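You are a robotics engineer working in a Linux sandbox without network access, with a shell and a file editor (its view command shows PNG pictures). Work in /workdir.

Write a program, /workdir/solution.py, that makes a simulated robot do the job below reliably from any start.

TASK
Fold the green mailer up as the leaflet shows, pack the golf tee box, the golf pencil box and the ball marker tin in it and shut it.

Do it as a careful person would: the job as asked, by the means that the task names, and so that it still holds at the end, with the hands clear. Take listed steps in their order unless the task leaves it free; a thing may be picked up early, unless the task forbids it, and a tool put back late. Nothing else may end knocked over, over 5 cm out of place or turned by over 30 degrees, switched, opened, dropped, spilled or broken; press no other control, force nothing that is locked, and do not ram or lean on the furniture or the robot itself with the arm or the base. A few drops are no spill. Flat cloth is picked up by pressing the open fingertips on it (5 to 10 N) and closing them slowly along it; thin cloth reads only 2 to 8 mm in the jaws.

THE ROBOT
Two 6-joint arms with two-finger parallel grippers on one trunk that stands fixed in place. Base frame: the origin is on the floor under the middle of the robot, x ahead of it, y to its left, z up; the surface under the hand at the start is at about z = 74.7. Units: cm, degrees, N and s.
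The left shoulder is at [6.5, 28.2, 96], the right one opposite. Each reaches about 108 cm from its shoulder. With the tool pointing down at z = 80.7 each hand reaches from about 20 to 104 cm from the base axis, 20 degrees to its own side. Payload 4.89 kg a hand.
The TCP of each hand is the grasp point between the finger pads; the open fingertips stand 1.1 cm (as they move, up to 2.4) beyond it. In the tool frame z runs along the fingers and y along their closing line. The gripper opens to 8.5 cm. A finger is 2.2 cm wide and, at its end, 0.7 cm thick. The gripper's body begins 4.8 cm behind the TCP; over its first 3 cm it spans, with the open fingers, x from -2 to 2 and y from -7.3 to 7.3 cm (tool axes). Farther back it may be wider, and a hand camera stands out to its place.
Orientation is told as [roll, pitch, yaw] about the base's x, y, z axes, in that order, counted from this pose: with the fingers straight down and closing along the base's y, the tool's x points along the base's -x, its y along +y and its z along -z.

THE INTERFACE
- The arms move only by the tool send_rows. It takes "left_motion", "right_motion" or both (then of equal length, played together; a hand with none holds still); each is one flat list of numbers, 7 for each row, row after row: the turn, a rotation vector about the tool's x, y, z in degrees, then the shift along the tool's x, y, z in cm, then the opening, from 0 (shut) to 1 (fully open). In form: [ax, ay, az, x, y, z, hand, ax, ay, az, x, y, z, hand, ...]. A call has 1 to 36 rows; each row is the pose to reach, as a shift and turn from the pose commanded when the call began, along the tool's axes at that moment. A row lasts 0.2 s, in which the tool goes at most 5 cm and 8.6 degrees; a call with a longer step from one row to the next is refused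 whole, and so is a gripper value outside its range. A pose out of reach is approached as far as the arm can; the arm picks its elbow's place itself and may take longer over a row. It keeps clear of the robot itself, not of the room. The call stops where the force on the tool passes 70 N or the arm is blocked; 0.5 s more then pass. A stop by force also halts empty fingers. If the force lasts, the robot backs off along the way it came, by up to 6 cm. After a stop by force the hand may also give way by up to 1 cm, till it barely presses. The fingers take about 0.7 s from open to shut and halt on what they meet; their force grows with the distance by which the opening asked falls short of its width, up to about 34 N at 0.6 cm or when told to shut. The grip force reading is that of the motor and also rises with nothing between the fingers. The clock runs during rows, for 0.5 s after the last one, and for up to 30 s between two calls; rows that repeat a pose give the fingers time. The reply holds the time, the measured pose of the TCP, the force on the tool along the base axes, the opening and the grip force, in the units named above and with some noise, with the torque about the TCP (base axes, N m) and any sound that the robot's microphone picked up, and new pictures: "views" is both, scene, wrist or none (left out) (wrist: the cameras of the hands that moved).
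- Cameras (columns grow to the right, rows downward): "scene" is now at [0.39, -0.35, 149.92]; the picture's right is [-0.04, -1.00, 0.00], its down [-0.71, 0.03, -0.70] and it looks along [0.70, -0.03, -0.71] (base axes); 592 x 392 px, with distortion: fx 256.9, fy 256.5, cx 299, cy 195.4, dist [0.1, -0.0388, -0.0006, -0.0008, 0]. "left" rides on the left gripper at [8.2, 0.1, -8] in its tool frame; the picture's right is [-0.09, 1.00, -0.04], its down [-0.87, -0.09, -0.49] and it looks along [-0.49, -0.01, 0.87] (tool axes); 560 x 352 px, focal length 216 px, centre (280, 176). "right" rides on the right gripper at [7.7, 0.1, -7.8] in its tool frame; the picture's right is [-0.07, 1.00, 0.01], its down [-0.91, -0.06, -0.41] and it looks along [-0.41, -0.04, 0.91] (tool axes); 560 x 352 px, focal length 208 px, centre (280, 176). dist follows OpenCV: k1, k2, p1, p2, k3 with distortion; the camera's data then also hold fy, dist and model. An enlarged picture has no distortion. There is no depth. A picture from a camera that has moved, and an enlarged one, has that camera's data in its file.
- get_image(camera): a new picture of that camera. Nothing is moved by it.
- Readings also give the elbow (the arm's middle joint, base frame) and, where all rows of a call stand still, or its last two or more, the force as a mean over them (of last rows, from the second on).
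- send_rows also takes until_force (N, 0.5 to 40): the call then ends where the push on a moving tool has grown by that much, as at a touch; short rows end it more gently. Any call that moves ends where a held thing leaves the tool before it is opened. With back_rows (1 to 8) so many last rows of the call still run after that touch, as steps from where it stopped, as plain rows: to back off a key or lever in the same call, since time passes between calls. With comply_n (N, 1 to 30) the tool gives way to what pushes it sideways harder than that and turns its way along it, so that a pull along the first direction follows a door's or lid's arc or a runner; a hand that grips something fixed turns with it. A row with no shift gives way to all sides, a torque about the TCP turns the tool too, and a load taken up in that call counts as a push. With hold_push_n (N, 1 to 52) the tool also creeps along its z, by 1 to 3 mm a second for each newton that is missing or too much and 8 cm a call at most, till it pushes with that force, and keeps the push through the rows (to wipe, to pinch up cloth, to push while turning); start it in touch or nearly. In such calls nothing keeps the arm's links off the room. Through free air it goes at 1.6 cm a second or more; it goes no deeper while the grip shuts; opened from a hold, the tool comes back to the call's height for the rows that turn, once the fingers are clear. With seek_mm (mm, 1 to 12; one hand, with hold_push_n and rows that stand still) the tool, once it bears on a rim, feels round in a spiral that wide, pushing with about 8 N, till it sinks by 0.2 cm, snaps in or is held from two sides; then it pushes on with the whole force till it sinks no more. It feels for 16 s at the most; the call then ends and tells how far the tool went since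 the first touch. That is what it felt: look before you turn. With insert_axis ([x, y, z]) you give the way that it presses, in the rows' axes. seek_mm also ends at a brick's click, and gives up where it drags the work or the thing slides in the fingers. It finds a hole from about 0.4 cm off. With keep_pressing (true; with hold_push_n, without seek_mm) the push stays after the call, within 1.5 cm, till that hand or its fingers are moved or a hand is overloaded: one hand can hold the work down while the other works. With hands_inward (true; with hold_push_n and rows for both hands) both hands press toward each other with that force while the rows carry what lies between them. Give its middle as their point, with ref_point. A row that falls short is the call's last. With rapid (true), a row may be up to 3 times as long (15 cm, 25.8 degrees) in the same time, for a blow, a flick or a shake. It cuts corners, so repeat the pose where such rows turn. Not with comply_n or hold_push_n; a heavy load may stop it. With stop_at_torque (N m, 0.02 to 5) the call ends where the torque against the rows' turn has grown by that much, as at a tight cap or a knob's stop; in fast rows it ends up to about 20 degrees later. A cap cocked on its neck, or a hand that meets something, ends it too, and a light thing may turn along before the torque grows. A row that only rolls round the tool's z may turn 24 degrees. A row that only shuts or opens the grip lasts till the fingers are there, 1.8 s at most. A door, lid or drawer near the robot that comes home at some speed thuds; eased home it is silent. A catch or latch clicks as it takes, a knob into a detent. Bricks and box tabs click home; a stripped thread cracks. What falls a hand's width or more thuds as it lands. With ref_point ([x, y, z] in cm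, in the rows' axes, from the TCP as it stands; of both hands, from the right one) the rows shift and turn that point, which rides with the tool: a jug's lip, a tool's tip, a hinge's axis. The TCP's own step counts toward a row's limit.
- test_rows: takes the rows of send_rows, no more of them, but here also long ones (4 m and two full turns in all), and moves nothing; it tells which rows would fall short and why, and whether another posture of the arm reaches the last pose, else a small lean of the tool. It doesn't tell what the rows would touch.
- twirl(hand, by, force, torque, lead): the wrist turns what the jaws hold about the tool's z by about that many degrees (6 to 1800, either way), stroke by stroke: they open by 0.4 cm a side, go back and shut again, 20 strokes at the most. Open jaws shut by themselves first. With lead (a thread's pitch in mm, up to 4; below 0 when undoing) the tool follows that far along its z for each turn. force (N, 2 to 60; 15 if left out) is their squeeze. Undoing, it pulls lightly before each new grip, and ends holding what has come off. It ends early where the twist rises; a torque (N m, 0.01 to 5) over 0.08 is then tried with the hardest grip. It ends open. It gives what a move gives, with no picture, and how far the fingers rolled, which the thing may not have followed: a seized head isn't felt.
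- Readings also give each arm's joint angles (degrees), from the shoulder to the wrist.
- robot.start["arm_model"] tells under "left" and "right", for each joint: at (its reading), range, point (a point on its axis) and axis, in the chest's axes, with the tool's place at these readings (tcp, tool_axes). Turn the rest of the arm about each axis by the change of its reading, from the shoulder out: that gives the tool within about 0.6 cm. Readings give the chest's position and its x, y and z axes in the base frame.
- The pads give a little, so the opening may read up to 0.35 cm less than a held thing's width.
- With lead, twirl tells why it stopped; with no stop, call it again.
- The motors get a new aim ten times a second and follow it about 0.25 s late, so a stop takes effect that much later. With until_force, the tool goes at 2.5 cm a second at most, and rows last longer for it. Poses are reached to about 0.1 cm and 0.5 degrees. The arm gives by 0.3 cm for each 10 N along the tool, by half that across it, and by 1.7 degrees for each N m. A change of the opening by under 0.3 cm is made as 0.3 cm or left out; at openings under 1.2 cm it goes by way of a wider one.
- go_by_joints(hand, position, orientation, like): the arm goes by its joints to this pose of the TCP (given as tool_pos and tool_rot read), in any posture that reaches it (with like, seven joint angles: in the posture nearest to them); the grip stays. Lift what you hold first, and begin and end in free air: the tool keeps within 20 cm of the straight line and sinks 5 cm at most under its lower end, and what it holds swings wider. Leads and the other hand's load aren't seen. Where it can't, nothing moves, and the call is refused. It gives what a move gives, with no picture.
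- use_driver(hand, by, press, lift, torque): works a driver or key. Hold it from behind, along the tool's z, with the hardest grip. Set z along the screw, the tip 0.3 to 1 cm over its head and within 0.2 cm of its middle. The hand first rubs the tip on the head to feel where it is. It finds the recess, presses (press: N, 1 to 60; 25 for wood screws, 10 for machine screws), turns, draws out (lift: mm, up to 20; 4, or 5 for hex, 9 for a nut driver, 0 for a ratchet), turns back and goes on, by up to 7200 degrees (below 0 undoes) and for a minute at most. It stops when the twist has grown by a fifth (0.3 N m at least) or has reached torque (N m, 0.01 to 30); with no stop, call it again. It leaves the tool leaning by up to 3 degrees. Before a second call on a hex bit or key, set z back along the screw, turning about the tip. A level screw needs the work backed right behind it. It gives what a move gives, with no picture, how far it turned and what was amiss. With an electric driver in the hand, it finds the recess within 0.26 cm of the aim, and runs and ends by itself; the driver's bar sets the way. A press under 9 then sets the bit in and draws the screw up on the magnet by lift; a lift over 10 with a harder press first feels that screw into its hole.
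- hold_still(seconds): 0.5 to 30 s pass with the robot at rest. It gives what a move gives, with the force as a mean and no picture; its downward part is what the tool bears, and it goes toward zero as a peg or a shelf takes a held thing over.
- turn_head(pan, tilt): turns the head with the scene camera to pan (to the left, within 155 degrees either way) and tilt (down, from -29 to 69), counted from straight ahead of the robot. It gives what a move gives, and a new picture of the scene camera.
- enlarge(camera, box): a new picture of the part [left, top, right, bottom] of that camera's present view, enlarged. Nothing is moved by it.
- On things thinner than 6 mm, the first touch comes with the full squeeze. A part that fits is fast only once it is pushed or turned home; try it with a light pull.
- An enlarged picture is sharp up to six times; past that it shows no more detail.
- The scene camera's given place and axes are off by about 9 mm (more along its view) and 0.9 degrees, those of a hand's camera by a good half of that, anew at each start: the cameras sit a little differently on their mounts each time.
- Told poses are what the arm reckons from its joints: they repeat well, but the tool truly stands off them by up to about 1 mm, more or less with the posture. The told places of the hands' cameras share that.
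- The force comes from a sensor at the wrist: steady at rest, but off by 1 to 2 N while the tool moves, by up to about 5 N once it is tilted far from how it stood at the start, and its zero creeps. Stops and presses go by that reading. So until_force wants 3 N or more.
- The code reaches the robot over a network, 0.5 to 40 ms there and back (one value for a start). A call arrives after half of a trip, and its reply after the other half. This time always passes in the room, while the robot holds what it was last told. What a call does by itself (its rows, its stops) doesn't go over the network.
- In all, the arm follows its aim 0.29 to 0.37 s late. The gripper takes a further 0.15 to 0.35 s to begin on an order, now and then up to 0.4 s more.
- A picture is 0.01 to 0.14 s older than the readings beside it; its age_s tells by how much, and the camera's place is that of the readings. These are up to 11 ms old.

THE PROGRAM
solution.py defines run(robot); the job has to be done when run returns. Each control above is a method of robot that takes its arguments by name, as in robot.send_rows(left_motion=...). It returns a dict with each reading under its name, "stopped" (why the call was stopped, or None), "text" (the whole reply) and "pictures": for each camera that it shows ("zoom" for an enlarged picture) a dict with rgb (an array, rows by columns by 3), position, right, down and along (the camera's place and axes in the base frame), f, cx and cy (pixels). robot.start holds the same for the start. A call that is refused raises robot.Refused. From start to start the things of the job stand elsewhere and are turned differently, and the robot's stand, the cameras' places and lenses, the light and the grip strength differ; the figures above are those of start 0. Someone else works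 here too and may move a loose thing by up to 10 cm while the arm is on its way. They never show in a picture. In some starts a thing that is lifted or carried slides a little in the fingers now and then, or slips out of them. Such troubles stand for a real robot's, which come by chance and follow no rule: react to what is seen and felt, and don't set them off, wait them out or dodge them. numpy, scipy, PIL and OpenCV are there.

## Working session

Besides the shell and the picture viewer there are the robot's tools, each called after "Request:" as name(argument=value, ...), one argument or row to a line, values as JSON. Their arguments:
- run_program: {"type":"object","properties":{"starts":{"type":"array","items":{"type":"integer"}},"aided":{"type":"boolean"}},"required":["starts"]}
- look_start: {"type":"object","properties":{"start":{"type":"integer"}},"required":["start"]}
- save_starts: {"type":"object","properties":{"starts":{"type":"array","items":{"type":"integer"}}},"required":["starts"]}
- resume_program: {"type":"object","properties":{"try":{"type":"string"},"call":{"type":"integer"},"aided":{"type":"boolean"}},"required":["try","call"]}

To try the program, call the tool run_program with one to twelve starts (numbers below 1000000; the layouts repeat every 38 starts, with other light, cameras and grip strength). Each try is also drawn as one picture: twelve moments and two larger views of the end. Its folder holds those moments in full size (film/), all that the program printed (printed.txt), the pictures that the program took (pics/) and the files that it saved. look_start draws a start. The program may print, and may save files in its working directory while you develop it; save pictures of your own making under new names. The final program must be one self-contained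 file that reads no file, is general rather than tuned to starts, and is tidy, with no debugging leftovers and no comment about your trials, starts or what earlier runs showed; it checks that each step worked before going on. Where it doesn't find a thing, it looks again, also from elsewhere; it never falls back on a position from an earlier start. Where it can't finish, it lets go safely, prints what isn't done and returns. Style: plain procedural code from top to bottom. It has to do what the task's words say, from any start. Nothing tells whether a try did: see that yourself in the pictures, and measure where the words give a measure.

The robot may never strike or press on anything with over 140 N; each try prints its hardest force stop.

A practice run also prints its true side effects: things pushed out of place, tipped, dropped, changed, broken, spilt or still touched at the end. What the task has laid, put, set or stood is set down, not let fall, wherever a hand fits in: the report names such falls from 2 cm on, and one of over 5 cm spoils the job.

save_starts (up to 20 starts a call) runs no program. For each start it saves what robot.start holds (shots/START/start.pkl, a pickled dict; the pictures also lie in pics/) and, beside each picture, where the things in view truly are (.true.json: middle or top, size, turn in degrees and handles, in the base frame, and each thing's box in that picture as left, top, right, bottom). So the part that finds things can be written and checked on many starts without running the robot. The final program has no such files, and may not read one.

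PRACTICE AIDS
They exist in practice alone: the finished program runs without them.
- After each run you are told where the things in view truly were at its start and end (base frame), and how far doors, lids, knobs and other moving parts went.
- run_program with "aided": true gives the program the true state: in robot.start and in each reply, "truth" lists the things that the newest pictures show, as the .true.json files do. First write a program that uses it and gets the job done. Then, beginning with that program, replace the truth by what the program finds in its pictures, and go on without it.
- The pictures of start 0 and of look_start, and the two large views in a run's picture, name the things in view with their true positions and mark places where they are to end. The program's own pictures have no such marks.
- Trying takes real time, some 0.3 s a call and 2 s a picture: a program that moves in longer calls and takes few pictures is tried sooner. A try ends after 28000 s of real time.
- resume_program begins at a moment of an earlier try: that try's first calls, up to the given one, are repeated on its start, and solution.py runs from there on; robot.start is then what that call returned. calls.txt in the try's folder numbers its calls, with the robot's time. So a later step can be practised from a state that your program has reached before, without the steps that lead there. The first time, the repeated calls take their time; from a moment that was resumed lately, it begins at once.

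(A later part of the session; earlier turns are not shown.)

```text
truly, parts that move: green mailer front wall turns from 90 (shut) to 0 (open) degrees: -0 at the start, -0 to 140.1 on the way, 89.4 at the end; green mailer left front ear turns from 90 (shut) to 0 (open) degrees: -0 at the start, -10.4 to 149 on the way, 89.5 at the end; green mailer left outer wall turns from 90 (shut) to 0 (open) degrees: -0 at the start, -0 to 90.2 on the way, 89.6 at the end; green mailer right front ear turns from 90 (shut) to 0 (open) degrees: -0 at the start, -10.4 to 148.9 on the way, 89.5 at the end; green mailer left wall top turns from 90 (shut) to 0 (open) degrees: 0 at the start, 0 to 98.1 on the way, 89 at the end; green mailer right outer wall turns from 90 (shut) to 0 (open) degrees: -0 at the start, -0 to 90.3 on the way, 89.6 at the end; green mailer back wall turns from 90 (shut) to 0 (open) degrees: -0 at the start, -0.3 to 151.7 on the way, 91 at the end; green mailer left back ear turns from 90 (shut) to 0 (open) degrees: 0 at the start, -42.6 to 144.8 on the way, 89.5 at the end

start 33: the program ran to its end; ended at 842 s after 351 calls; force stops 0; side effects: none; picture: runs/059_start33/film.png
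truly, at the start (base frame, cm): green mailer middle [63.3, 23.6, 75.9], turned -93.0 degrees; golf tee box middle [74.5, -12.8, 77.1], turned -63.0 degrees; green mailer inside top [63.7, 23.5, 76.1], turned -93.0 degrees; golf pencil box middle [66.3, -17.1, 77.0], turned -33.0 degrees; ball marker tin middle [62.5, -22.4, 77.1], turned 3.0 degrees; green mailer front wall middle [54.0, 24.1, 75.9], turned to 0.0 degrees (shut 90.0, open 0.0); green mailer right front ear middle [53.5, 13.1, 75.9], turned to -0.0 degrees (shut 90.0, open 0.0); green mailer left front ear middle [54.8, 35.1, 75.9], turned to -0.0 degrees (shut 90.0, open 0.0); green mailer right outer wall middle [62.6, 11.1, 75.9], turned to -0.0 degrees (shut 90.0, open 0.0); gift tray middle [67.9, -18.0, 76.3], turned 138.0 degrees; green mailer right wall top middle [62.3, 7.1, 75.9], turned to 0.0 degrees (shut 90.0, open 0.0); green mailer left outer wall middle [64.0, 36.0, 75.9], turned to -0.0 degrees (shut 90.0, open 0.0); green mailer back wall middle [72.6, 23.0, 75.9], turned to -0.0 degrees (shut 90.0, open 0.0); green mailer right inner wall middle [62.1, 3.2, 75.9], turned to 0.0 degrees (shut 90.0, open 0.0); green mailer left wall top middle [64.2, 40.0, 75.9], turned to 0.0 degrees (shut 90.0, open 0.0); green mailer right back ear middle [71.8, 12.0, 75.9], turned to 0.0 degrees (shut 90.0, open 0.0)
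truly, at the end (base frame, cm): green mailer middle [61.2, 16.9, 75.9], turned -89.0 degrees; green mailer inside top [61.6, 16.9, 76.1], turned -89.0 degrees; green mailer right wall top middle [61.3, 8.4, 83.2], turned to 92.2 degrees (shut 90.0, open 0.0); green mailer left wall top middle [61.2, 25.4, 83.2], turned to 92.9 degrees (shut 90.0, open 0.0); green mailer right lid wing middle [61.5, 9.1, 80.3], turned to 89.3 degrees (shut 90.0, open 0.0); green mailer right outer wall middle [61.3, 8.0, 79.6], turned to 89.6 degrees (shut 90.0, open 0.0); green mailer left lid wing middle [61.4, 24.6, 80.3], turned to 89.9 degrees (shut 90.0, open 0.0); green mailer left outer wall middle [61.2, 25.7, 79.6], turned to 89.6 degrees (shut 90.0, open 0.0); green mailer right inner wall middle [61.3, 8.7, 79.6], turned to 87.2 degrees (shut 90.0, open 0.0); green mailer right front ear middle [58.2, 8.3, 79.5], turned to 89.5 degrees (shut 90.0, open 0.0); green mailer left inner wall middle [61.2, 25.0, 79.6], turned to 86.6 degrees (shut 90.0, open 0.0); green mailer left front ear middle [58.0, 25.4, 79.5], turned to 89.5 degrees (shut 90.0, open 0.0); green mailer left back ear middle [64.2, 25.4, 79.4], turned to 89.5 degrees (shut 90.0, open 0.0); green mailer lid middle [61.3, 16.9, 83.0], turned to 91.4 degrees (shut 90.0, open 0.0); gift tray middle [67.9, -18.0, 76.3], turned 138.0 degrees; green mailer back wall middle [66.8, 16.9, 79.6], turned to 91.0 degrees (shut 90.0, open 0.0)
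truly, parts that move: green mailer front wall turns from 90 (shut) to 0 (open) degrees: 0 at the start, 0 to 140.7 on the way, 89.3 at the end; green mailer right front ear turns from 90 (shut) to 0 (open) degrees: -0 at the start, -11.5 to 150.1 on the way, 89.5 at the end; green mailer left front ear turns from 90 (shut) to 0 (open) degrees: -0 at the start, -11.5 to 148.7 on the way, 89.5 at the end; green mailer right outer wall turns from 90 (shut) to 0 (open) degrees: -0 at the start, -0 to 90.3 on the way, 89.6 at the end; green mailer right wall top turns from 90 (shut) to 0 (open) degrees: 0 at the start, 0 to 98.2 on the way, 92.2 at the end; green mailer left outer wall turns from 90 (shut) to 0 (open) degrees: -0 at the start, -0.2 to 90.2 on the way, 89.6 at the end; green mailer back wall turns from 90 (shut) to 0 (open) degrees: -0 at the start, -0 to 151.8 on the way, 91 at the end; green mailer right inner wall turns from 90 (shut) to 0 (open) degrees: 0 at the start, 0 to 109.9 on the way, 87.2 at the end

start 34: the program ran to its end; ended at 890 s after 364 calls; force stops 0; side effects: none; picture: runs/059_start34/film.png
truly, at the start (base frame, cm): green mailer middle [77.0, 22.6, 75.6], turned -143.0 degrees; golf tee box middle [68.6, -8.4, 76.7], turned -68.0 degrees; green mailer inside top [77.2, 22.3, 75.8], turned -143.0 degrees; golf pencil box middle [64.8, -14.3, 76.6], turned -53.0 degrees; ball marker tin middle [55.8, -19.3, 76.7], turned 14.0 degrees; green mailer front wall middle [71.3, 29.9, 75.6], turned to 0.0 degrees (shut 90.0, open 0.0); green mailer left front ear middle [80.2, 36.5, 75.6], turned to -0.0 degrees (shut 90.0, open 0.0); green mailer right front ear middle [62.7, 23.1, 75.6], turned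 to -0.0 degrees (shut 90.0, open 0.0); green mailer left outer wall middle [86.9, 30.2, 75.6], turned to -0.0 degrees (shut 90.0, open 0.0); gift tray middle [63.7, -13.9, 75.9], turned 136.0 degrees; green mailer left wall top middle [90.1, 32.6, 75.6], turned to 0.0 degrees (shut 90.0, open 0.0); green mailer right outer wall middle [67.1, 15.0, 75.6], turned to -0.0 degrees (shut 90.0, open 0.0); green mailer left inner wall middle [93.2, 35.0, 75.6], turned to 0.0 degrees (shut 90.0, open 0.0); green mailer right wall top middle [63.9, 12.5, 75.6], turned to 0.0 degrees (shut 90.0, open 0.0); green mailer back wall middle [82.6, 15.2, 75.6], turned to -0.0 degrees (shut 90.0, open 0.0); green mailer left back ear middle [91.3, 22.0, 75.6], turned to 0.0 degrees (shut 90.0, open 0.0)
truly, at the end (base frame, cm): green mailer middle [64.8, 20.0, 75.6], turned -88.0 degrees; golf tee box middle [65.4, 24.6, 76.6], turned -178.0 degrees; green mailer inside top [65.2, 20.0, 75.8], turned -88.0 degrees; golf pencil box middle [65.5, 19.5, 76.5], turned -178.0 degrees; ball marker tin middle [67.8, 15.2, 76.7], turned 13.0 degrees; green mailer left wall top middle [64.4, 28.5, 82.9], turned to 92.4 degrees (shut 90.0, open 0.0); green mailer right wall top middle [65.1, 11.5, 82.9], turned to 86.7 degrees (shut 90.0, open 0.0); green mailer left lid wing middle [64.7, 27.7, 80.0], turned to 89.2 degrees (shut 90.0, open 0.0); green mailer left outer wall middle [64.4, 28.8, 79.3], turned to 89.6 degrees (shut 90.0, open 0.0); green mailer right lid wing middle [65.3, 12.3, 80.0], turned to 89.6 degrees (shut 90.0, open 0.0); green mailer right outer wall middle [65.1, 11.1, 79.3], turned to 89.6 degrees (shut 90.0, open 0.0); green mailer left inner wall middle [64.4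, 28.1, 79.3], turned to 87.0 degrees (shut 90.0, open 0.0); green mailer right inner wall middle [65.1, 11.8, 79.4], turned to 92.7 degrees (shut 90.0, open 0.0); green mailer left front ear middle [61.3, 28.3, 79.2], turned to 89.5 degrees (shut 90.0, open 0.0); green mailer left back ear middle [67.5, 28.6, 79.1], turned to 89.5 degrees (shut 90.0, open 0.0); green mailer right front ear middle [62.0, 11.3, 79.2], turned to 89.5 degrees (shut 90.0, open 0.0)
truly, parts that move: green mailer front wall turns from 90 (shut) to 0 (open) degrees: 0 at the start, 0 to 140.6 on the way, 89.3 at the end; green mailer left front ear turns from 90 (shut) to 0 (open) degrees: -0 at the start, -11.3 to 148.9 on the way, 89.5 at the end; green mailer right front ear turns from 90 (shut) to 0 (open) degrees: -0 at the start, -11.3 to 147.8 on the way, 89.5 at the end; green mailer left outer wall turns from 90 (shut) to 0 (open) degrees: -0 at the start, -0 to 90.3 on the way, 89.6 at the end; green mailer left wall top turns from 90 (shut) to 0 (open) degrees: 0 at the start, 0 to 98 on the way, 92.4 at the end; green mailer right outer wall turns from 90 (shut) to 0 (open) degrees: -0 at the start, -0 to 90.3 on the way, 89.6 at the end; green mailer left inner wall turns from 90 (shut) to 0 (open) degrees: 0 at the start, 0 to 109.5 on the way, 87 at the end; green mailer right wall top turns from 90 (shut) to 0 (open) degrees: 0 at the start, 0 to 92.4 on the way, 86.7 at the end

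start 35: the program ran to its end; ended at 857 s after 362 calls; force stops 0; side effects: none; picture: runs/059_start35/film.png
truly, at the start (base frame, cm): green mailer middle [60.4, 20.2, 76.1], turned -142.0 degrees; golf tee box middle [53.6, -15.5, 77.3], turned -108.0 degrees; green mailer inside top [60.7, 19.9, 76.3], turned -142.0 degrees; golf pencil box middle [58.8, -20.8, 77.2], turned -120.0 degrees; ball marker tin middle [67.2, -20.0, 77.2], turned 26.0 degrees; green mailer left outer wall middle [70.2, 28.0, 76.1], turned to -0.0 degrees (shut 90.0, open 0.0); green mailer left wall top middle [73.3, 30.5, 76.1], turned to 0.0 degrees (shut 90.0, open 0.0); green mailer left front ear middle [63.3, 34.3, 76.1], turned to -0.0 degrees (shut 90.0, open 0.0); green mailer left back ear middle [74.7, 19.9, 76.1], turned to 0.0 degrees (shut 90.0, open 0.0); green mailer front wall middle [54.6, 27.5, 76.1], turned to 0.0 degrees (shut 90.0, open 0.0); green mailer back wall middle [66.2, 12.9, 76.1], turned to -0.0 degrees (shut 90.0, open 0.0); gift tray middle [60.4, -19.0, 76.5], turned -117.0 degrees; green mailer left inner wall middle [76.4, 32.9, 76.1], turned to 0.0 degrees (shut 90.0, open 0.0); green mailer left lid wing middle [80.0, 12.3, 76.1], turned to 0.0 degrees (shut 90.0, open 0.0); green mailer right outer wall middle [50.6, 12.5, 76.1], turned to -0.0 degrees (shut 90.0, open 0.0); green mailer right front ear middle [46.1, 20.6, 76.1], turned to -0.0 degrees (shut 90.0, open 0.0)
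truly, at the end (base frame, cm): green mailer middle [61.2, 11.8, 76.1], turned -91.0 degrees; green mailer inside top [61.6, 11.8, 76.3], turned -91.0 degrees; green mailer right wall top middle [61.0, 3.3, 83.4], turned to 91.3 degrees (shut 90.0, open 0.0); green mailer left wall top middle [61.4, 20.3, 83.5], turned to 87.0 degrees (shut 90.0, open 0.0); green mailer right outer wall middle [61.0, 2.9, 79.8], turned to 89.6 degrees (shut 90.0, open 0.0); green mailer right lid wing middle [61.2, 4.1, 80.5], turned to 90.8 degrees (shut 90.0, open 0.0); green mailer left lid wing middle [61.5, 19.5, 80.5], turned to 89.2 degrees (shut 90.0, open 0.0); green mailer left outer wall middle [61.4, 20.6, 79.8], turned to 89.6 degrees (shut 90.0, open 0.0); green mailer right inner wall middle [61.0, 3.6, 79.8], turned to 88.2 degrees (shut 90.0, open 0.0); green mailer right front ear middle [57.8, 3.3, 79.7], turned to 89.5 degrees (shut 90.0, open 0.0); green mailer right back ear middle [64.0, 3.2, 79.6], turned to 89.5 degrees (shut 90.0, open 0.0); green mailer left inner wall middle [61.4, 19.9, 79.9], turned to 92.5 degrees (shut 90.0, open 0.0); green mailer left front ear middle [58.2, 20.4, 79.7], turned to 89.5 degrees (shut 90.0, open 0.0); green mailer left back ear middle [64.4, 20.2, 79.6], turned to 89.5 degrees (shut 90.0, open 0.0); gift tray middle [60.4, -19.0, 76.5], turned -117.0 degrees; green mailer lid middle [61.2, 11.8, 83.2], turned to 91.4 degrees (shut 90.0, open 0.0)
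truly, parts that move: green mailer left outer wall turns from 90 (shut) to 0 (open) degrees: -0 at the start, -0 to 90.1 on the way, 89.6 at the end; green mailer left wall top turns from 90 (shut) to 0 (open) degrees: 0 at the start, 0 to 98 on the way, 87 at the end; green mailer left front ear turns from 90 (shut) to 0 (open) degrees: -0 at the start, -11.7 to 146 on the way, 89.5 at the end; green mailer left back ear turns from 90 (shut) to 0 (open) degrees: 0 at the start, -42.4 to 143 on the way, 89.5 at the end; green mailer front wall turns from 90 (shut) to 0 (open) degrees: 0 at the start, 0 to 140.8 on the way, 89.3 at the end; green mailer back wall turns from 90 (shut) to 0 (open) degrees: -0 at the start, -0 to 151.6 on the way, 91 at the end; green mailer left inner wall turns from 90 (shut) to 0 (open) degrees: 0 at the start, 0 to 109.7 on the way, 92.5 at the end; green mailer left lid wing turns from 90 (shut) to 0 (open) degrees: 0 at the start, 0 to 149.3 on the way, 89.2 at the end

start 36: the program ran to its end; ended at 854 s after 361 calls; force stops 0; side effects: none; picture: runs/059_start36/film.png
truly, at the start (base frame, cm): green mailer middle [75.5, 24.0, 74.4], turned -108.0 degrees; golf tee box middle [83.3, -7.0, 75.6], turned 150.0 degrees; green mailer inside top [75.9, 23.9, 74.6], turned -108.0 degrees; golf pencil box middle [76.4, -13.5, 75.5], turned 76.0 degrees; ball marker tin middle [71.7, -21.4, 75.5], turned -5.0 degrees; gift tray middle [78.0, -14.0, 74.8], turned 147.0 degrees; green mailer right front ear middle [63.4, 16.4, 74.4], turned to -0.0 degrees (shut 90.0, open 0.0); green mailer front wall middle [66.7, 26.9, 74.4], turned to -0.0 degrees (shut 90.0, open 0.0); green mailer right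 inner wall middle [69.2, 4.6, 74.4], turned to 0.0 degrees (shut 90.0, open 0.0); green mailer right outer wall middle [71.6, 12.1, 74.4], turned to -0.0 degrees (shut 90.0, open 0.0); green mailer right wall top middle [70.4, 8.3, 74.4], turned to 0.0 degrees (shut 90.0, open 0.0); green mailer left front ear middle [70.2, 37.3, 74.4], turned to -0.0 degrees (shut 90.0, open 0.0); green mailer left outer wall middle [79.4, 35.9, 74.4], turned to -0.0 degrees (shut 90.0, open 0.0); green mailer right back ear middle [80.8, 10.7, 74.4], turned to 0.0 degrees (shut 90.0, open 0.0); green mailer back wall middle [84.4, 21.1, 74.4], turned to -0.0 degrees (shut 90.0, open 0.0); green mailer left wall top middle [80.6, 39.7, 74.4], turned to 0.0 degrees (shut 90.0, open 0.0)
truly, at the end (base frame, cm): green mailer middle [70.0, 18.0, 74.4], turned -80.0 degrees; green mailer inside top [70.4, 18.1, 74.6], turned -80.0 degrees; green mailer right wall top middle [71.4, 9.6, 81.7], turned to 92.2 degrees (shut 90.0, open 0.0); green mailer left wall top middle [68.5, 26.4, 81.7], turned to 90.1 degrees (shut 90.0, open 0.0); green mailer right lid wing middle [71.5, 10.5, 78.8], turned to 89.4 degrees (shut 90.0, open 0.0); green mailer right outer wall middle [71.5, 9.3, 78.1], turned to 89.6 degrees (shut 90.0, open 0.0); green mailer left lid wing middle [68.8, 25.7, 78.8], turned to 89.2 degrees (shut 90.0, open 0.0); green mailer left outer wall middle [68.5, 26.8, 78.1], turned to 89.6 degrees (shut 90.0, open 0.0); green mailer right inner wall middle [71.3, 10.0, 78.1], turned to 87.2 degrees (shut 90.0, open 0.0); green mailer right front ear middle [68.3, 9.1, 78.0], turned to 89.5 degrees (shut 90.0, open 0.0); green mailer left inner wall middle [68.6, 26.1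, 78.1], turned to 89.3 degrees (shut 90.0, open 0.0); green mailer left front ear middle [65.4, 25.9, 78.0], turned to 89.5 degrees (shut 90.0, open 0.0); green mailer left back ear middle [71.5, 26.9, 77.9], turned to 89.5 degrees (shut 90.0, open 0.0); gift tray middle [78.7, -14.4, 74.8], turned 145.0 degrees; green mailer lid middle [70.0, 18.0, 81.5], turned to 91.4 degrees (shut 90.0, open 0.0); green mailer back wall middle [75.5, 19.0, 78.1], turned to 91.0 degrees (shut 90.0, open 0.0)
truly, parts that move: green mailer right front ear turns from 90 (shut) to 0 (open) degrees: -0 at the start, -13 to 150 on the way, 89.5 at the end; green mailer front wall turns from 90 (shut) to 0 (open) degrees: -0 at the start, -0 to 141.4 on the way, 89.3 at the end; green mailer right inner wall turns from 90 (shut) to 0 (open) degrees: 0 at the start, 0 to 109.9 on the way, 87.2 at the end; green mailer right outer wall turns from 90 (shut) to 0 (open) degrees: -0 at the start, -0 to 90.3 on the way, 89.6 at the end; green mailer right wall top turns from 90 (shut) to 0 (open) degrees: 0 at the start, 0 to 96.4 on the way, 92.2 at the end; green mailer left front ear turns from 90 (shut) to 0 (open) degrees: -0 at the start, -13 to 147.1 on the way, 89.5 at the end; green mailer left outer wall turns from 90 (shut) to 0 (open) degrees: -0 at the start, -0.8 to 90.3 on the way, 89.6 at the end; green mailer right back ear turns from 90 (shut) to 0 (open) degrees: 0 at the start, -39.6 to 142.1 on the way, 89.5 at the end

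start 37: the program ran to its end; ended at 921 s after 470 calls; force stops 0; side effects: gift tray was pushed out of place; gift tees was dropped, not set down; golf tee box was let fall 7 cm into its place; picture: runs/059_start37/film.png
truly, at the start (base frame, cm): green mailer middle [76.5, 24.1, 75.6], turned -70.0 degrees; golf tee box middle [68.2, -25.6, 76.7], turned -175.0 degrees; green mailer inside top [76.8, 24.2, 75.7], turned -70.0 degrees; golf pencil box middle [69.1, -15.3, 76.6], turned -156.0 degrees; ball marker tin middle [67.5, -7.4, 76.7], turned 109.0 degrees; green mailer front wall middle [67.7, 21.0, 75.6], turned to 0.0 degrees (shut 90.0, open 0.0); green mailer left front ear middle [64.1, 31.4, 75.6], turned to -0.0 degrees (shut 90.0, open 0.0); green mailer left outer wall middle [72.2, 35.9, 75.6], turned to -0.0 degrees (shut 90.0, open 0.0); green mailer left wall top middle [70.9, 39.6, 75.6], turned to 0.0 degrees (shut 90.0, open 0.0); green mailer right front ear middle [71.6, 10.6, 75.6], turned to -0.0 degrees (shut 90.0, open 0.0); green mailer left inner wall middle [69.6, 43.3, 75.6], turned to 0.0 degrees (shut 90.0, open 0.0); gift tray middle [69.2, -16.6, 76.0], turned 2.0 degrees; green mailer back wall middle [85.2, 27.3, 75.6], turned to -0.0 degrees (shut 90.0, open 0.0); green mailer left back ear middle [81.4, 37.6, 75.6], turned to 0.0 degrees (shut 90.0, open 0.0); green mailer right outer wall middle [80.7, 12.3, 75.6], turned to -0.0 degrees (shut 90.0, open 0.0); green mailer right wall top middle [82.0, 8.6, 75.6], turned to 0.0 degrees (shut 90.0, open 0.0)
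truly, at the end (base frame, cm): green mailer middle [64.9, 27.8, 75.6], turned -88.0 degrees; golf tee box middle [65.4, 13.9, 76.7], turned -178.0 degrees; green mailer inside top [65.3, 27.8, 75.7], turned -88.0 degrees; golf pencil box middle [66.0, 7.9, 76.6], turned -158.0 degrees; ball marker tin middle [67.7, 23.0, 76.6], turned 103.0 degrees; green mailer right lid wing middle [70.9, 17.5, 88.3], turned to -0.3 degrees (shut 90.0, open 0.0); green mailer left lid wing middle [70.3, 38.3, 88.3], turned to -0.0 degrees (shut 90.0, open 0.0); green mailer tuck flap middle [70.6, 27.9, 97.1], turned to 0.7 degrees (shut 90.0, open 0.0); green mailer right wall top middle [65.2, 19.2, 82.9], turned to 90.6 degrees (shut 90.0, open 0.0); green mailer left wall top middle [64.6, 36.3, 82.9], turned to 88.1 degrees (shut 90.0, open 0.0); green mailer lid middle [70.6, 27.9, 88.4], turned to 0.3 degrees (shut 90.0, open 0.0); green mailer right outer wall middle [65.2, 18.9, 79.3], turned to 89.6 degrees (shut 90.0, open 0.0); gift tray middle [66.4, 6.5, 76.0], turned 0.0 degrees; green mailer left outer wall middle [64.6, 36.6, 79.3], turned to 89.6 degrees (shut 90.0, open 0.0); green mailer right inner wall middle [65.1, 19.6, 79.3], turned to 88.8 degrees (shut 90.0, open 0.0); green mailer right front ear middle [62.0, 19.2, 79.1], turned to 89.5 degrees (shut 90.0, open 0.0)
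truly, parts that move: green mailer front wall turns from 90 (shut) to 0 (open) degrees: 0 at the start, 0 to 141.2 on the way, 89.9 at the end; green mailer left front ear turns from 90 (shut) to 0 (open) degrees: -0 at the start, -12.6 to 148.8 on the way, 89.5 at the end; green mailer left outer wall turns from 90 (shut) to 0 (open) degrees: -0 at the start, -0.7 to 90.1 on the way, 89.6 at the end; green mailer left wall top turns from 90 (shut) to 0 (open) degrees: 0 at the start, 0 to 98 on the way, 88.1 at the end; green mailer right front ear turns from 90 (shut) to 0 (open) degrees: -0 at the start, -12.6 to 150.3 on the way, 89.5 at the end; green mailer left inner wall turns from 90 (shut) to 0 (open) degrees: 0 at the start, 0 to 109.7 on the way, 91.3 at the end; green mailer back wall turns from 90 (shut) to 0 (open) degrees: -0 at the start, -0 to 150.8 on the way, 89.6 at the end; green mailer left back ear turns from 90 (shut) to 0 (open) degrees: 0 at the start, -39 to 142.1 on the way, 89.5 at the end
pack the golf tee box: the golf tee box does not go into the mailer
pack the golf tee box: the golf tee box was not found
pack the golf tee box: the golf tee box was not found
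pack the golf tee box: the golf tee box was not found
pack the golf tee box: the golf tee box is no longer there
pack the golf tee box: the golf tee box is no longer there
Not finished: could not pack the golf tee box

start 4570: the program ran to its end; ended at 876 s after 364 calls; force stops 0; side effects: none; picture: runs/059_start4570/film.png
truly, at the start (base frame, cm): green mailer middle [41.3, 24.4, 75.2], turned -98.0 degrees; golf tee box middle [56.5, -13.5, 76.3], turned -178.0 degrees; green mailer inside top [41.7, 24.3, 75.3], turned -98.0 degrees; golf pencil box middle [56.9, -5.6, 76.2], turned -41.0 degrees; ball marker tin middle [56.8, 2.9, 76.2], turned 1.0 degrees; gift tray middle [56.9, -5.6, 75.5], turned -13.0 degrees; green mailer left lid wing middle [61.0, 32.1, 75.2], turned to 0.0 degrees (shut 90.0, open 0.0); green mailer left back ear middle [52.0, 34.0, 75.2], turned to 0.0 degrees (shut 90.0, open 0.0); green mailer lid middle [59.6, 21.7, 75.2], turned to -0.0 degrees (shut 90.0, open 0.0); green mailer tuck flap middle [68.3, 20.5, 75.2], turned to -0.0 degrees (shut 90.0, open 0.0); green mailer left wall top middle [43.7, 40.7, 75.2], turned to 0.0 degrees (shut 90.0, open 0.0); green mailer back wall middle [50.5, 23.1, 75.2], turned to -0.0 degrees (shut 90.0, open 0.0); green mailer left outer wall middle [43.1, 36.8, 75.2], turned to -0.0 degrees (shut 90.0, open 0.0); green mailer left inner wall middle [44.3, 44.6, 75.2], turned to 0.0 degrees (shut 90.0, open 0.0); green mailer right inner wall middle [38.4, 4.2, 75.2], turned to 0.0 degrees (shut 90.0, open 0.0); green mailer right lid wing middle [58.0, 11.4, 75.2], turned to 0.0 degrees (shut 90.0, open 0.0)
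truly, at the end (base frame, cm): green mailer middle [54.3, 27.0, 75.2], turned -89.0 degrees; green mailer right wall top middle [54.5, 18.5, 82.5], turned to 93.1 degrees (shut 90.0, open 0.0); green mailer left wall top middle [54.0, 35.6, 82.5], turned to 87.4 degrees (shut 90.0, open 0.0); green mailer right lid wing middle [54.6, 19.3, 79.5], turned to 89.2 degrees (shut 90.0, open 0.0); green mailer right outer wall middle [54.5, 18.2, 78.9], turned to 89.6 degrees (shut 90.0, open 0.0); green mailer left lid wing middle [54.2, 34.8, 79.5], turned to 89.2 degrees (shut 90.0, open 0.0); green mailer left outer wall middle [54.0, 35.9, 78.9], turned to 89.6 degrees (shut 90.0, open 0.0); green mailer left inner wall middle [54.0, 35.2, 78.9], turned to 92.0 degrees (shut 90.0, open 0.0); green mailer right inner wall middle [54.5, 18.9, 78.8], turned to 86.3 degrees (shut 90.0, open 0.0); green mailer right front ear middle [51.3, 18.5, 78.7], turned to 89.5 degrees (shut 90.0, open 0.0); green mailer left front ear middle [50.9, 35.5, 78.7], turned to 89.5 degrees (shut 90.0, open 0.0); green mailer left back ear middle [57.1, 35.6, 78.6], turned to 89.5 degrees (shut 90.0, open 0.0); gift tray middle [56.9, -5.6, 75.5], turned -13.0 degrees; green mailer lid middle [54.3, 27.0, 82.2], turned to 91.4 degrees (shut 90.0, open 0.0); green mailer back wall middle [59.8, 27.2, 78.8], turned to 91.0 degrees (shut 90.0, open 0.0); green mailer front wall middle [48.6, 26.9, 78.8], turned to 89.3 degrees (shut 90.0, open 0.0)
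truly, parts that move: green mailer left lid wing turns from 90 (shut) to 0 (open) degrees: 0 at the start, 0 to 150.6 on the way, 89.2 at the end; green mailer left back ear turns from 90 (shut) to 0 (open) degrees: 0 at the start, -41.7 to 142.4 on the way, 89.5 at the end; green mailer lid turns from 90 (shut) to 0 (open) degrees: -0 at the start, -5.5 to 91.4 on the way, 91.4 at the end; green mailer tuck flap turns from 90 (shut) to 0 (open) degrees: -0 at the start, -8.7 to 122 on the way, 88.3 at the end; green mailer left wall top turns from 90 (shut) to 0 (open) degrees: 0 at the start, 0 to 98 on the way, 87.4 at the end; green mailer back wall turns from 90 (shut) to 0 (open) degrees: -0 at the start, -0 to 151.4 on the way, 91 at the end; green mailer left outer wall turns from 90 (shut) to 0 (open) degrees: -0 at the start, -0.3 to 90.3 on the way, 89.6 at the end; green mailer left inner wall turns from 90 (shut) to 0 (open) degrees: 0 at the start, 0 to 109.7 on the way, 92 at the end

start 7721: the program ran to its end; ended at 849 s after 365 calls; force stops 0; side effects: none; picture: runs/059_start7721/film.png
truly, at the start (base frame, cm): green mailer middle [77.6, 24.3, 75.6], turned -129.0 degrees; golf tee box middle [72.1, -11.7, 76.8], turned 165.0 degrees; green mailer inside top [77.9, 24.1, 75.7], turned -129.0 degrees; golf pencil box middle [69.7, -18.7, 76.7], turned -174.0 degrees; ball marker tin middle [69.8, -25.0, 76.7], turned -151.0 degrees; green mailer right front ear middle [63.6, 21.4, 75.6], turned to -0.0 degrees (shut 90.0, open 0.0); green mailer front wall middle [70.4, 30.1, 75.6], turned to 0.0 degrees (shut 90.0, open 0.0); green mailer right outer wall middle [69.8, 14.5, 75.6], turned to -0.0 degrees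 (shut 90.0, open 0.0); green mailer right wall top middle [67.3, 11.4, 75.6], turned to 0.0 degrees (shut 90.0, open 0.0); gift tray middle [71.4, -19.1, 76.0], turned -178.0 degrees; green mailer right inner wall middle [64.9, 8.4, 75.6], turned to 0.0 degrees (shut 90.0, open 0.0); green mailer left front ear middle [77.3, 38.6, 75.6], turned to -0.0 degrees (shut 90.0, open 0.0); green mailer right back ear middle [77.9, 10.0, 75.6], turned to 0.0 degrees (shut 90.0, open 0.0); green mailer left outer wall middle [85.4, 34.1, 75.6], turned to -0.0 degrees (shut 90.0, open 0.0); green mailer back wall middle [84.9, 18.5, 75.6], turned to -0.0 degrees (shut 90.0, open 0.0)
truly, at the end (base frame, cm): green mailer middle [71.5, 14.8, 75.6], turned -88.0 degrees; green mailer inside top [71.9, 14.8, 75.7], turned -88.0 degrees; green mailer right wall top middle [71.7, 6.3, 82.9], turned to 89.0 degrees (shut 90.0, open 0.0); green mailer left wall top middle [71.2, 23.3, 82.9], turned to 89.3 degrees (shut 90.0, open 0.0); green mailer right lid wing middle [71.9, 7.1, 80.0], turned to 90.6 degrees (shut 90.0, open 0.0); green mailer right outer wall middle [71.7, 6.0, 79.3], turned to 89.6 degrees (shut 90.0, open 0.0); green mailer left lid wing middle [71.4, 22.5, 80.0], turned to 89.3 degrees (shut 90.0, open 0.0); green mailer left outer wall middle [71.2, 23.7, 79.3], turned to 89.6 degrees (shut 90.0, open 0.0); green mailer right inner wall middle [71.7, 6.7, 79.3], turned to 90.5 degrees (shut 90.0, open 0.0); green mailer left inner wall middle [71.2, 22.9, 79.3], turned to 90.1 degrees (shut 90.0, open 0.0); green mailer right front ear middle [68.5, 6.2, 79.1], turned to 89.5 degrees (shut 90.0, open 0.0); green mailer right back ear middle [74.8, 6.4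, 79.1], turned to 89.5 degrees (shut 90.0, open 0.0); green mailer left back ear middle [74.3, 23.4, 79.1], turned to 89.5 degrees (shut 90.0, open 0.0); green mailer left front ear middle [68.1, 23.2, 79.1], turned to 89.5 degrees (shut 90.0, open 0.0); gift tray middle [71.4, -19.1, 76.0], turned -178.0 degrees; green mailer lid middle [71.5, 14.8, 82.7], turned to 91.4 degrees (shut 90.0, open 0.0)
truly, parts that move: green mailer right front ear turns from 90 (shut) to 0 (open) degrees: -0 at the start, -12.4 to 151.2 on the way, 89.5 at the end; green mailer front wall turns from 90 (shut) to 0 (open) degrees: 0 at the start, 0 to 141.1 on the way, 89.3 at the end; green mailer right outer wall turns from 90 (shut) to 0 (open) degrees: -0 at the start, -0 to 90.3 on the way, 89.6 at the end; green mailer right wall top turns from 90 (shut) to 0 (open) degrees: 0 at the start, 0 to 97.6 on the way, 89 at the end; green mailer right inner wall turns from 90 (shut) to 0 (open) degrees: 0 at the start, 0 to 110.3 on the way, 90.5 at the end; green mailer left front ear turns from 90 (shut) to 0 (open) degrees: -0 at the start, -12.4 to 150.5 on the way, 89.5 at the end; green mailer right back ear turns from 90 (shut) to 0 (open) degrees: 0 at the start, -42.3 to 143.3 on the way, 89.5 at the end; green mailer left outer wall turns from 90 (shut) to 0 (open) degrees: -0 at the start, -0.3 to 90.1 on the way, 89.6 at the end

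start 15206: the program ran to its end; ended at 941 s after 430 calls; force stops 0; side effects: none; picture: runs/059_start15206/film.png
truly, at the start (base frame, cm): green mailer middle [76.7, 17.2, 75.5], turned -76.0 degrees; golf tee box middle [49.8, -11.9, 76.6], turned -72.0 degrees; green mailer inside top [77.0, 17.3, 75.6], turned -76.0 degrees; golf pencil box middle [55.3, -17.2, 76.6], turned -148.0 degrees; ball marker tin middle [58.0, -22.2, 76.5], turned 0.0 degrees; green mailer left front ear middle [65.1, 25.7, 75.5], turned to -0.0 degrees (shut 90.0, open 0.0); green mailer left wall top middle [72.6, 33.2, 75.5], turned to 0.0 degrees (shut 90.0, open 0.0); green mailer left inner wall middle [71.7, 37.0, 75.5], turned to 0.0 degrees (shut 90.0, open 0.0); green mailer left outer wall middle [73.6, 29.4, 75.5], turned to -0.0 degrees (shut 90.0, open 0.0); green mailer front wall middle [67.7, 15.0, 75.5], turned to 0.0 degrees (shut 90.0, open 0.0); green mailer left back ear middle [82.8, 30.2, 75.5], turned to 0.0 degrees (shut 90.0, open 0.0); green mailer back wall middle [85.7, 19.5, 75.5], turned to -0.0 degrees (shut 90.0, open 0.0); green mailer left lid wing middle [91.9, 31.8, 75.5], turned to 0.0 degrees (shut 90.0, open 0.0); green mailer right front ear middle [70.5, 4.3, 75.5], turned to -0.0 degrees (shut 90.0, open 0.0); gift tray middle [54.2, -18.2, 75.8], turned -146.0 degrees; green mailer right outer wall middle [79.7, 5.1, 75.5], turned to -0.0 degrees (shut 90.0, open 0.0)
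truly, at the end (base frame, cm): green mailer middle [63.4, 14.0, 75.5], turned -88.0 degrees; golf tee box middle [63.6, 18.7, 76.5], turned -178.0 degrees; green mailer inside top [63.8, 14.0, 75.6], turned -88.0 degrees; golf pencil box middle [64.3, 13.4, 76.4], turned -178.0 degrees; ball marker tin middle [66.5, 9.0, 76.4], turned 36.0 degrees; green mailer left wall top middle [63.0, 22.5, 82.7], turned to 93.5 degrees (shut 90.0, open 0.0); green mailer right wall top middle [63.7, 5.5, 82.8], turned to 86.9 degrees (shut 90.0, open 0.0); green mailer left lid wing middle [63.3, 21.7, 79.8], turned to 89.6 degrees (shut 90.0, open 0.0); green mailer left outer wall middle [63.0, 22.9, 79.1], turned to 89.6 degrees (shut 90.0, open 0.0); green mailer right lid wing middle [63.9, 6.3, 79.8], turned to 90.2 degrees (shut 90.0, open 0.0); green mailer right outer wall middle [63.7, 5.2, 79.1], turned to 89.6 degrees (shut 90.0, open 0.0); green mailer left inner wall middle [63.0, 22.1, 79.1], turned to 85.9 degrees (shut 90.0, open 0.0); green mailer right inner wall middle [63.7, 5.9, 79.2], turned to 92.5 degrees (shut 90.0, open 0.0); green mailer left front ear middle [59.9, 22.4, 79.0], turned to 89.5 degrees (shut 90.0, open 0.0); green mailer left back ear middle [66.1, 22.6, 78.9], turned to 89.5 degrees (shut 90.0, open 0.0); green mailer right front ear middle [60.6, 5.4, 79.0], turned to 89.5 degrees (shut 90.0, open 0.0)
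truly, parts that move: green mailer left front ear turns from 90 (shut) to 0 (open) degrees: -0 at the start, -12.8 to 149 on the way, 89.5 at the end; green mailer left wall top turns from 90 (shut) to 0 (open) degrees: 0 at the start, 0 to 98.1 on the way, 93.5 at the end; green mailer left inner wall turns from 90 (shut) to 0 (open) degrees: 0 at the start, 0 to 109.6 on the way, 85.9 at the end; green mailer left outer wall turns from 90 (shut) to 0 (open) degrees: -0 at the start, -0.6 to 90.3 on the way, 89.6 at the end; green mailer front wall turns from 90 (shut) to 0 (open) degrees: 0 at the start, 0 to 141.3 on the way, 89.4 at the end; green mailer left back ear turns from 90 (shut) to 0 (open) degrees: 0 at the start, -42.7 to 143.2 on the way, 89.5 at the end; green mailer back wall turns from 90 (shut) to 0 (open) degrees: -0 at the start, -0 to 151.7 on the way, 91 at the end; green mailer left lid wing turns from 90 (shut) to 0 (open) degrees: 0 at the start, 0 to 150.9 on the way, 89.6 at the end
pack the golf pencil box: the golf pencil box is no longer there
pack the golf pencil box: the golf pencil box is no longer there
pack the golf pencil box: the golf pencil box is no longer there

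start 90135: the program ran to its end; ended at 980 s after 479 calls; force stops 0; side effects: gift tray was pushed out of place; gift tees was dropped, not set down; golf tee box was let fall 7 cm into its place; picture: runs/059_start90135/film.png
truly, at the start (base frame, cm): green mailer middle [76.5, 24.1, 75.6], turned -70.0 degrees; golf tee box middle [68.2, -25.6, 76.7], turned -175.0 degrees; green mailer inside top [76.8, 24.2, 75.7], turned -70.0 degrees; golf pencil box middle [69.1, -15.3, 76.6], turned -156.0 degrees; ball marker tin middle [67.5, -7.4, 76.7], turned 109.0 degrees; green mailer left front ear middle [64.1, 31.4, 75.6], turned to -0.0 degrees (shut 90.0, open 0.0); green mailer left wall top middle [70.9, 39.6, 75.6], turned to 0.0 degrees (shut 90.0, open 0.0); green mailer left outer wall middle [72.2, 35.9, 75.6], turned to -0.0 degrees (shut 90.0, open 0.0); green mailer left inner wall middle [69.6, 43.3, 75.6], turned to 0.0 degrees (shut 90.0, open 0.0); green mailer front wall middle [67.7, 21.0, 75.6], turned to 0.0 degrees (shut 90.0, open 0.0); green mailer left back ear middle [81.4, 37.6, 75.6], turned to 0.0 degrees (shut 90.0, open 0.0); gift tray middle [69.2, -16.6, 76.0], turned 2.0 degrees; green mailer back wall middle [85.2, 27.3, 75.6], turned to -0.0 degrees (shut 90.0, open 0.0); green mailer right front ear middle [71.6, 10.6, 75.6], turned to -0.0 degrees (shut 90.0, open 0.0); green mailer left lid wing middle [90.2, 40.1, 75.6], turned to 0.0 degrees (shut 90.0, open 0.0); green mailer right outer wall middle [80.7, 12.3, 75.6], turned to -0.0 degrees (shut 90.0, open 0.0)
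truly, at the end (base frame, cm): green mailer middle [64.6, 27.7, 75.6], turned -87.0 degrees; golf tee box middle [65.1, 13.4, 76.7], turned -179.0 degrees; green mailer inside top [65.0, 27.7, 75.7], turned -87.0 degrees; golf pencil box middle [65.4, 7.7, 76.6], turned -159.0 degrees; ball marker tin middle [67.6, 22.9, 76.6], turned 104.0 degrees; green mailer right lid wing middle [70.8, 17.6, 88.3], turned to -0.1 degrees (shut 90.0, open 0.0); green mailer left lid wing middle [69.8, 38.4, 88.3], turned to 0.7 degrees (shut 90.0, open 0.0); green mailer tuck flap middle [70.3, 28.0, 97.1], turned to 0.7 degrees (shut 90.0, open 0.0); green mailer right wall top middle [65.0, 19.2, 82.9], turned to 93.1 degrees (shut 90.0, open 0.0); green mailer left wall top middle [64.2, 36.2, 82.9], turned to 90.2 degrees (shut 90.0, open 0.0); green mailer lid middle [70.3, 28.0, 88.4], turned to 0.4 degrees (shut 90.0, open 0.0); green mailer right outer wall middle [65.1, 18.8, 79.3], turned to 89.6 degrees (shut 90.0, open 0.0); gift tray middle [65.8, 6.4, 76.0], turned 1.0 degrees; green mailer left outer wall middle [64.2, 36.5, 79.3], turned to 89.6 degrees (shut 90.0, open 0.0); green mailer right inner wall middle [65.0, 19.6, 79.3], turned to 86.4 degrees (shut 90.0, open 0.0); green mailer left inner wall middle [64.2, 35.8, 79.3], turned to 89.2 degrees (shut 90.0, open 0.0)
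truly, parts that move: green mailer left front ear turns from 90 (shut) to 0 (open) degrees: -0 at the start, -11.8 to 147.3 on the way, 89.5 at the end; green mailer left wall top turns from 90 (shut) to 0 (open) degrees: 0 at the start, 0 to 98 on the way, 90.2 at the end; green mailer left outer wall turns from 90 (shut) to 0 (open) degrees: -0 at the start, -0.3 to 90 on the way, 89.6 at the end; green mailer left inner wall turns from 90 (shut) to 0 (open) degrees: 0 at the start, 0 to 109.8 on the way, 89.2 at the end; green mailer front wall turns from 90 (shut) to 0 (open) degrees: 0 at the start, 0 to 140.8 on the way, 90.2 at the end; green mailer left back ear turns from 90 (shut) to 0 (open) degrees: 0 at the start, -44.1 to 143.3 on the way, 89.5 at the end; green mailer back wall turns from 90 (shut) to 0 (open) degrees: -0 at the start, -0 to 152 on the way, 89.6 at the end; green mailer right front ear turns from 90 (shut) to 0 (open) degrees: -0 at the start, -11.8 to 150.1 on the way, 89.5 at the end
pack the golf tee box: the golf tee box does not go into the mailer
pack the golf tee box: the golf tee box was not found
pack the golf tee box: the golf tee box was not found
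pack the golf tee box: the golf tee box was not found
pack the golf tee box: the golf tee box was not found
pack the golf tee box: the golf tee box was not found
Not finished: could not pack the golf tee box
```

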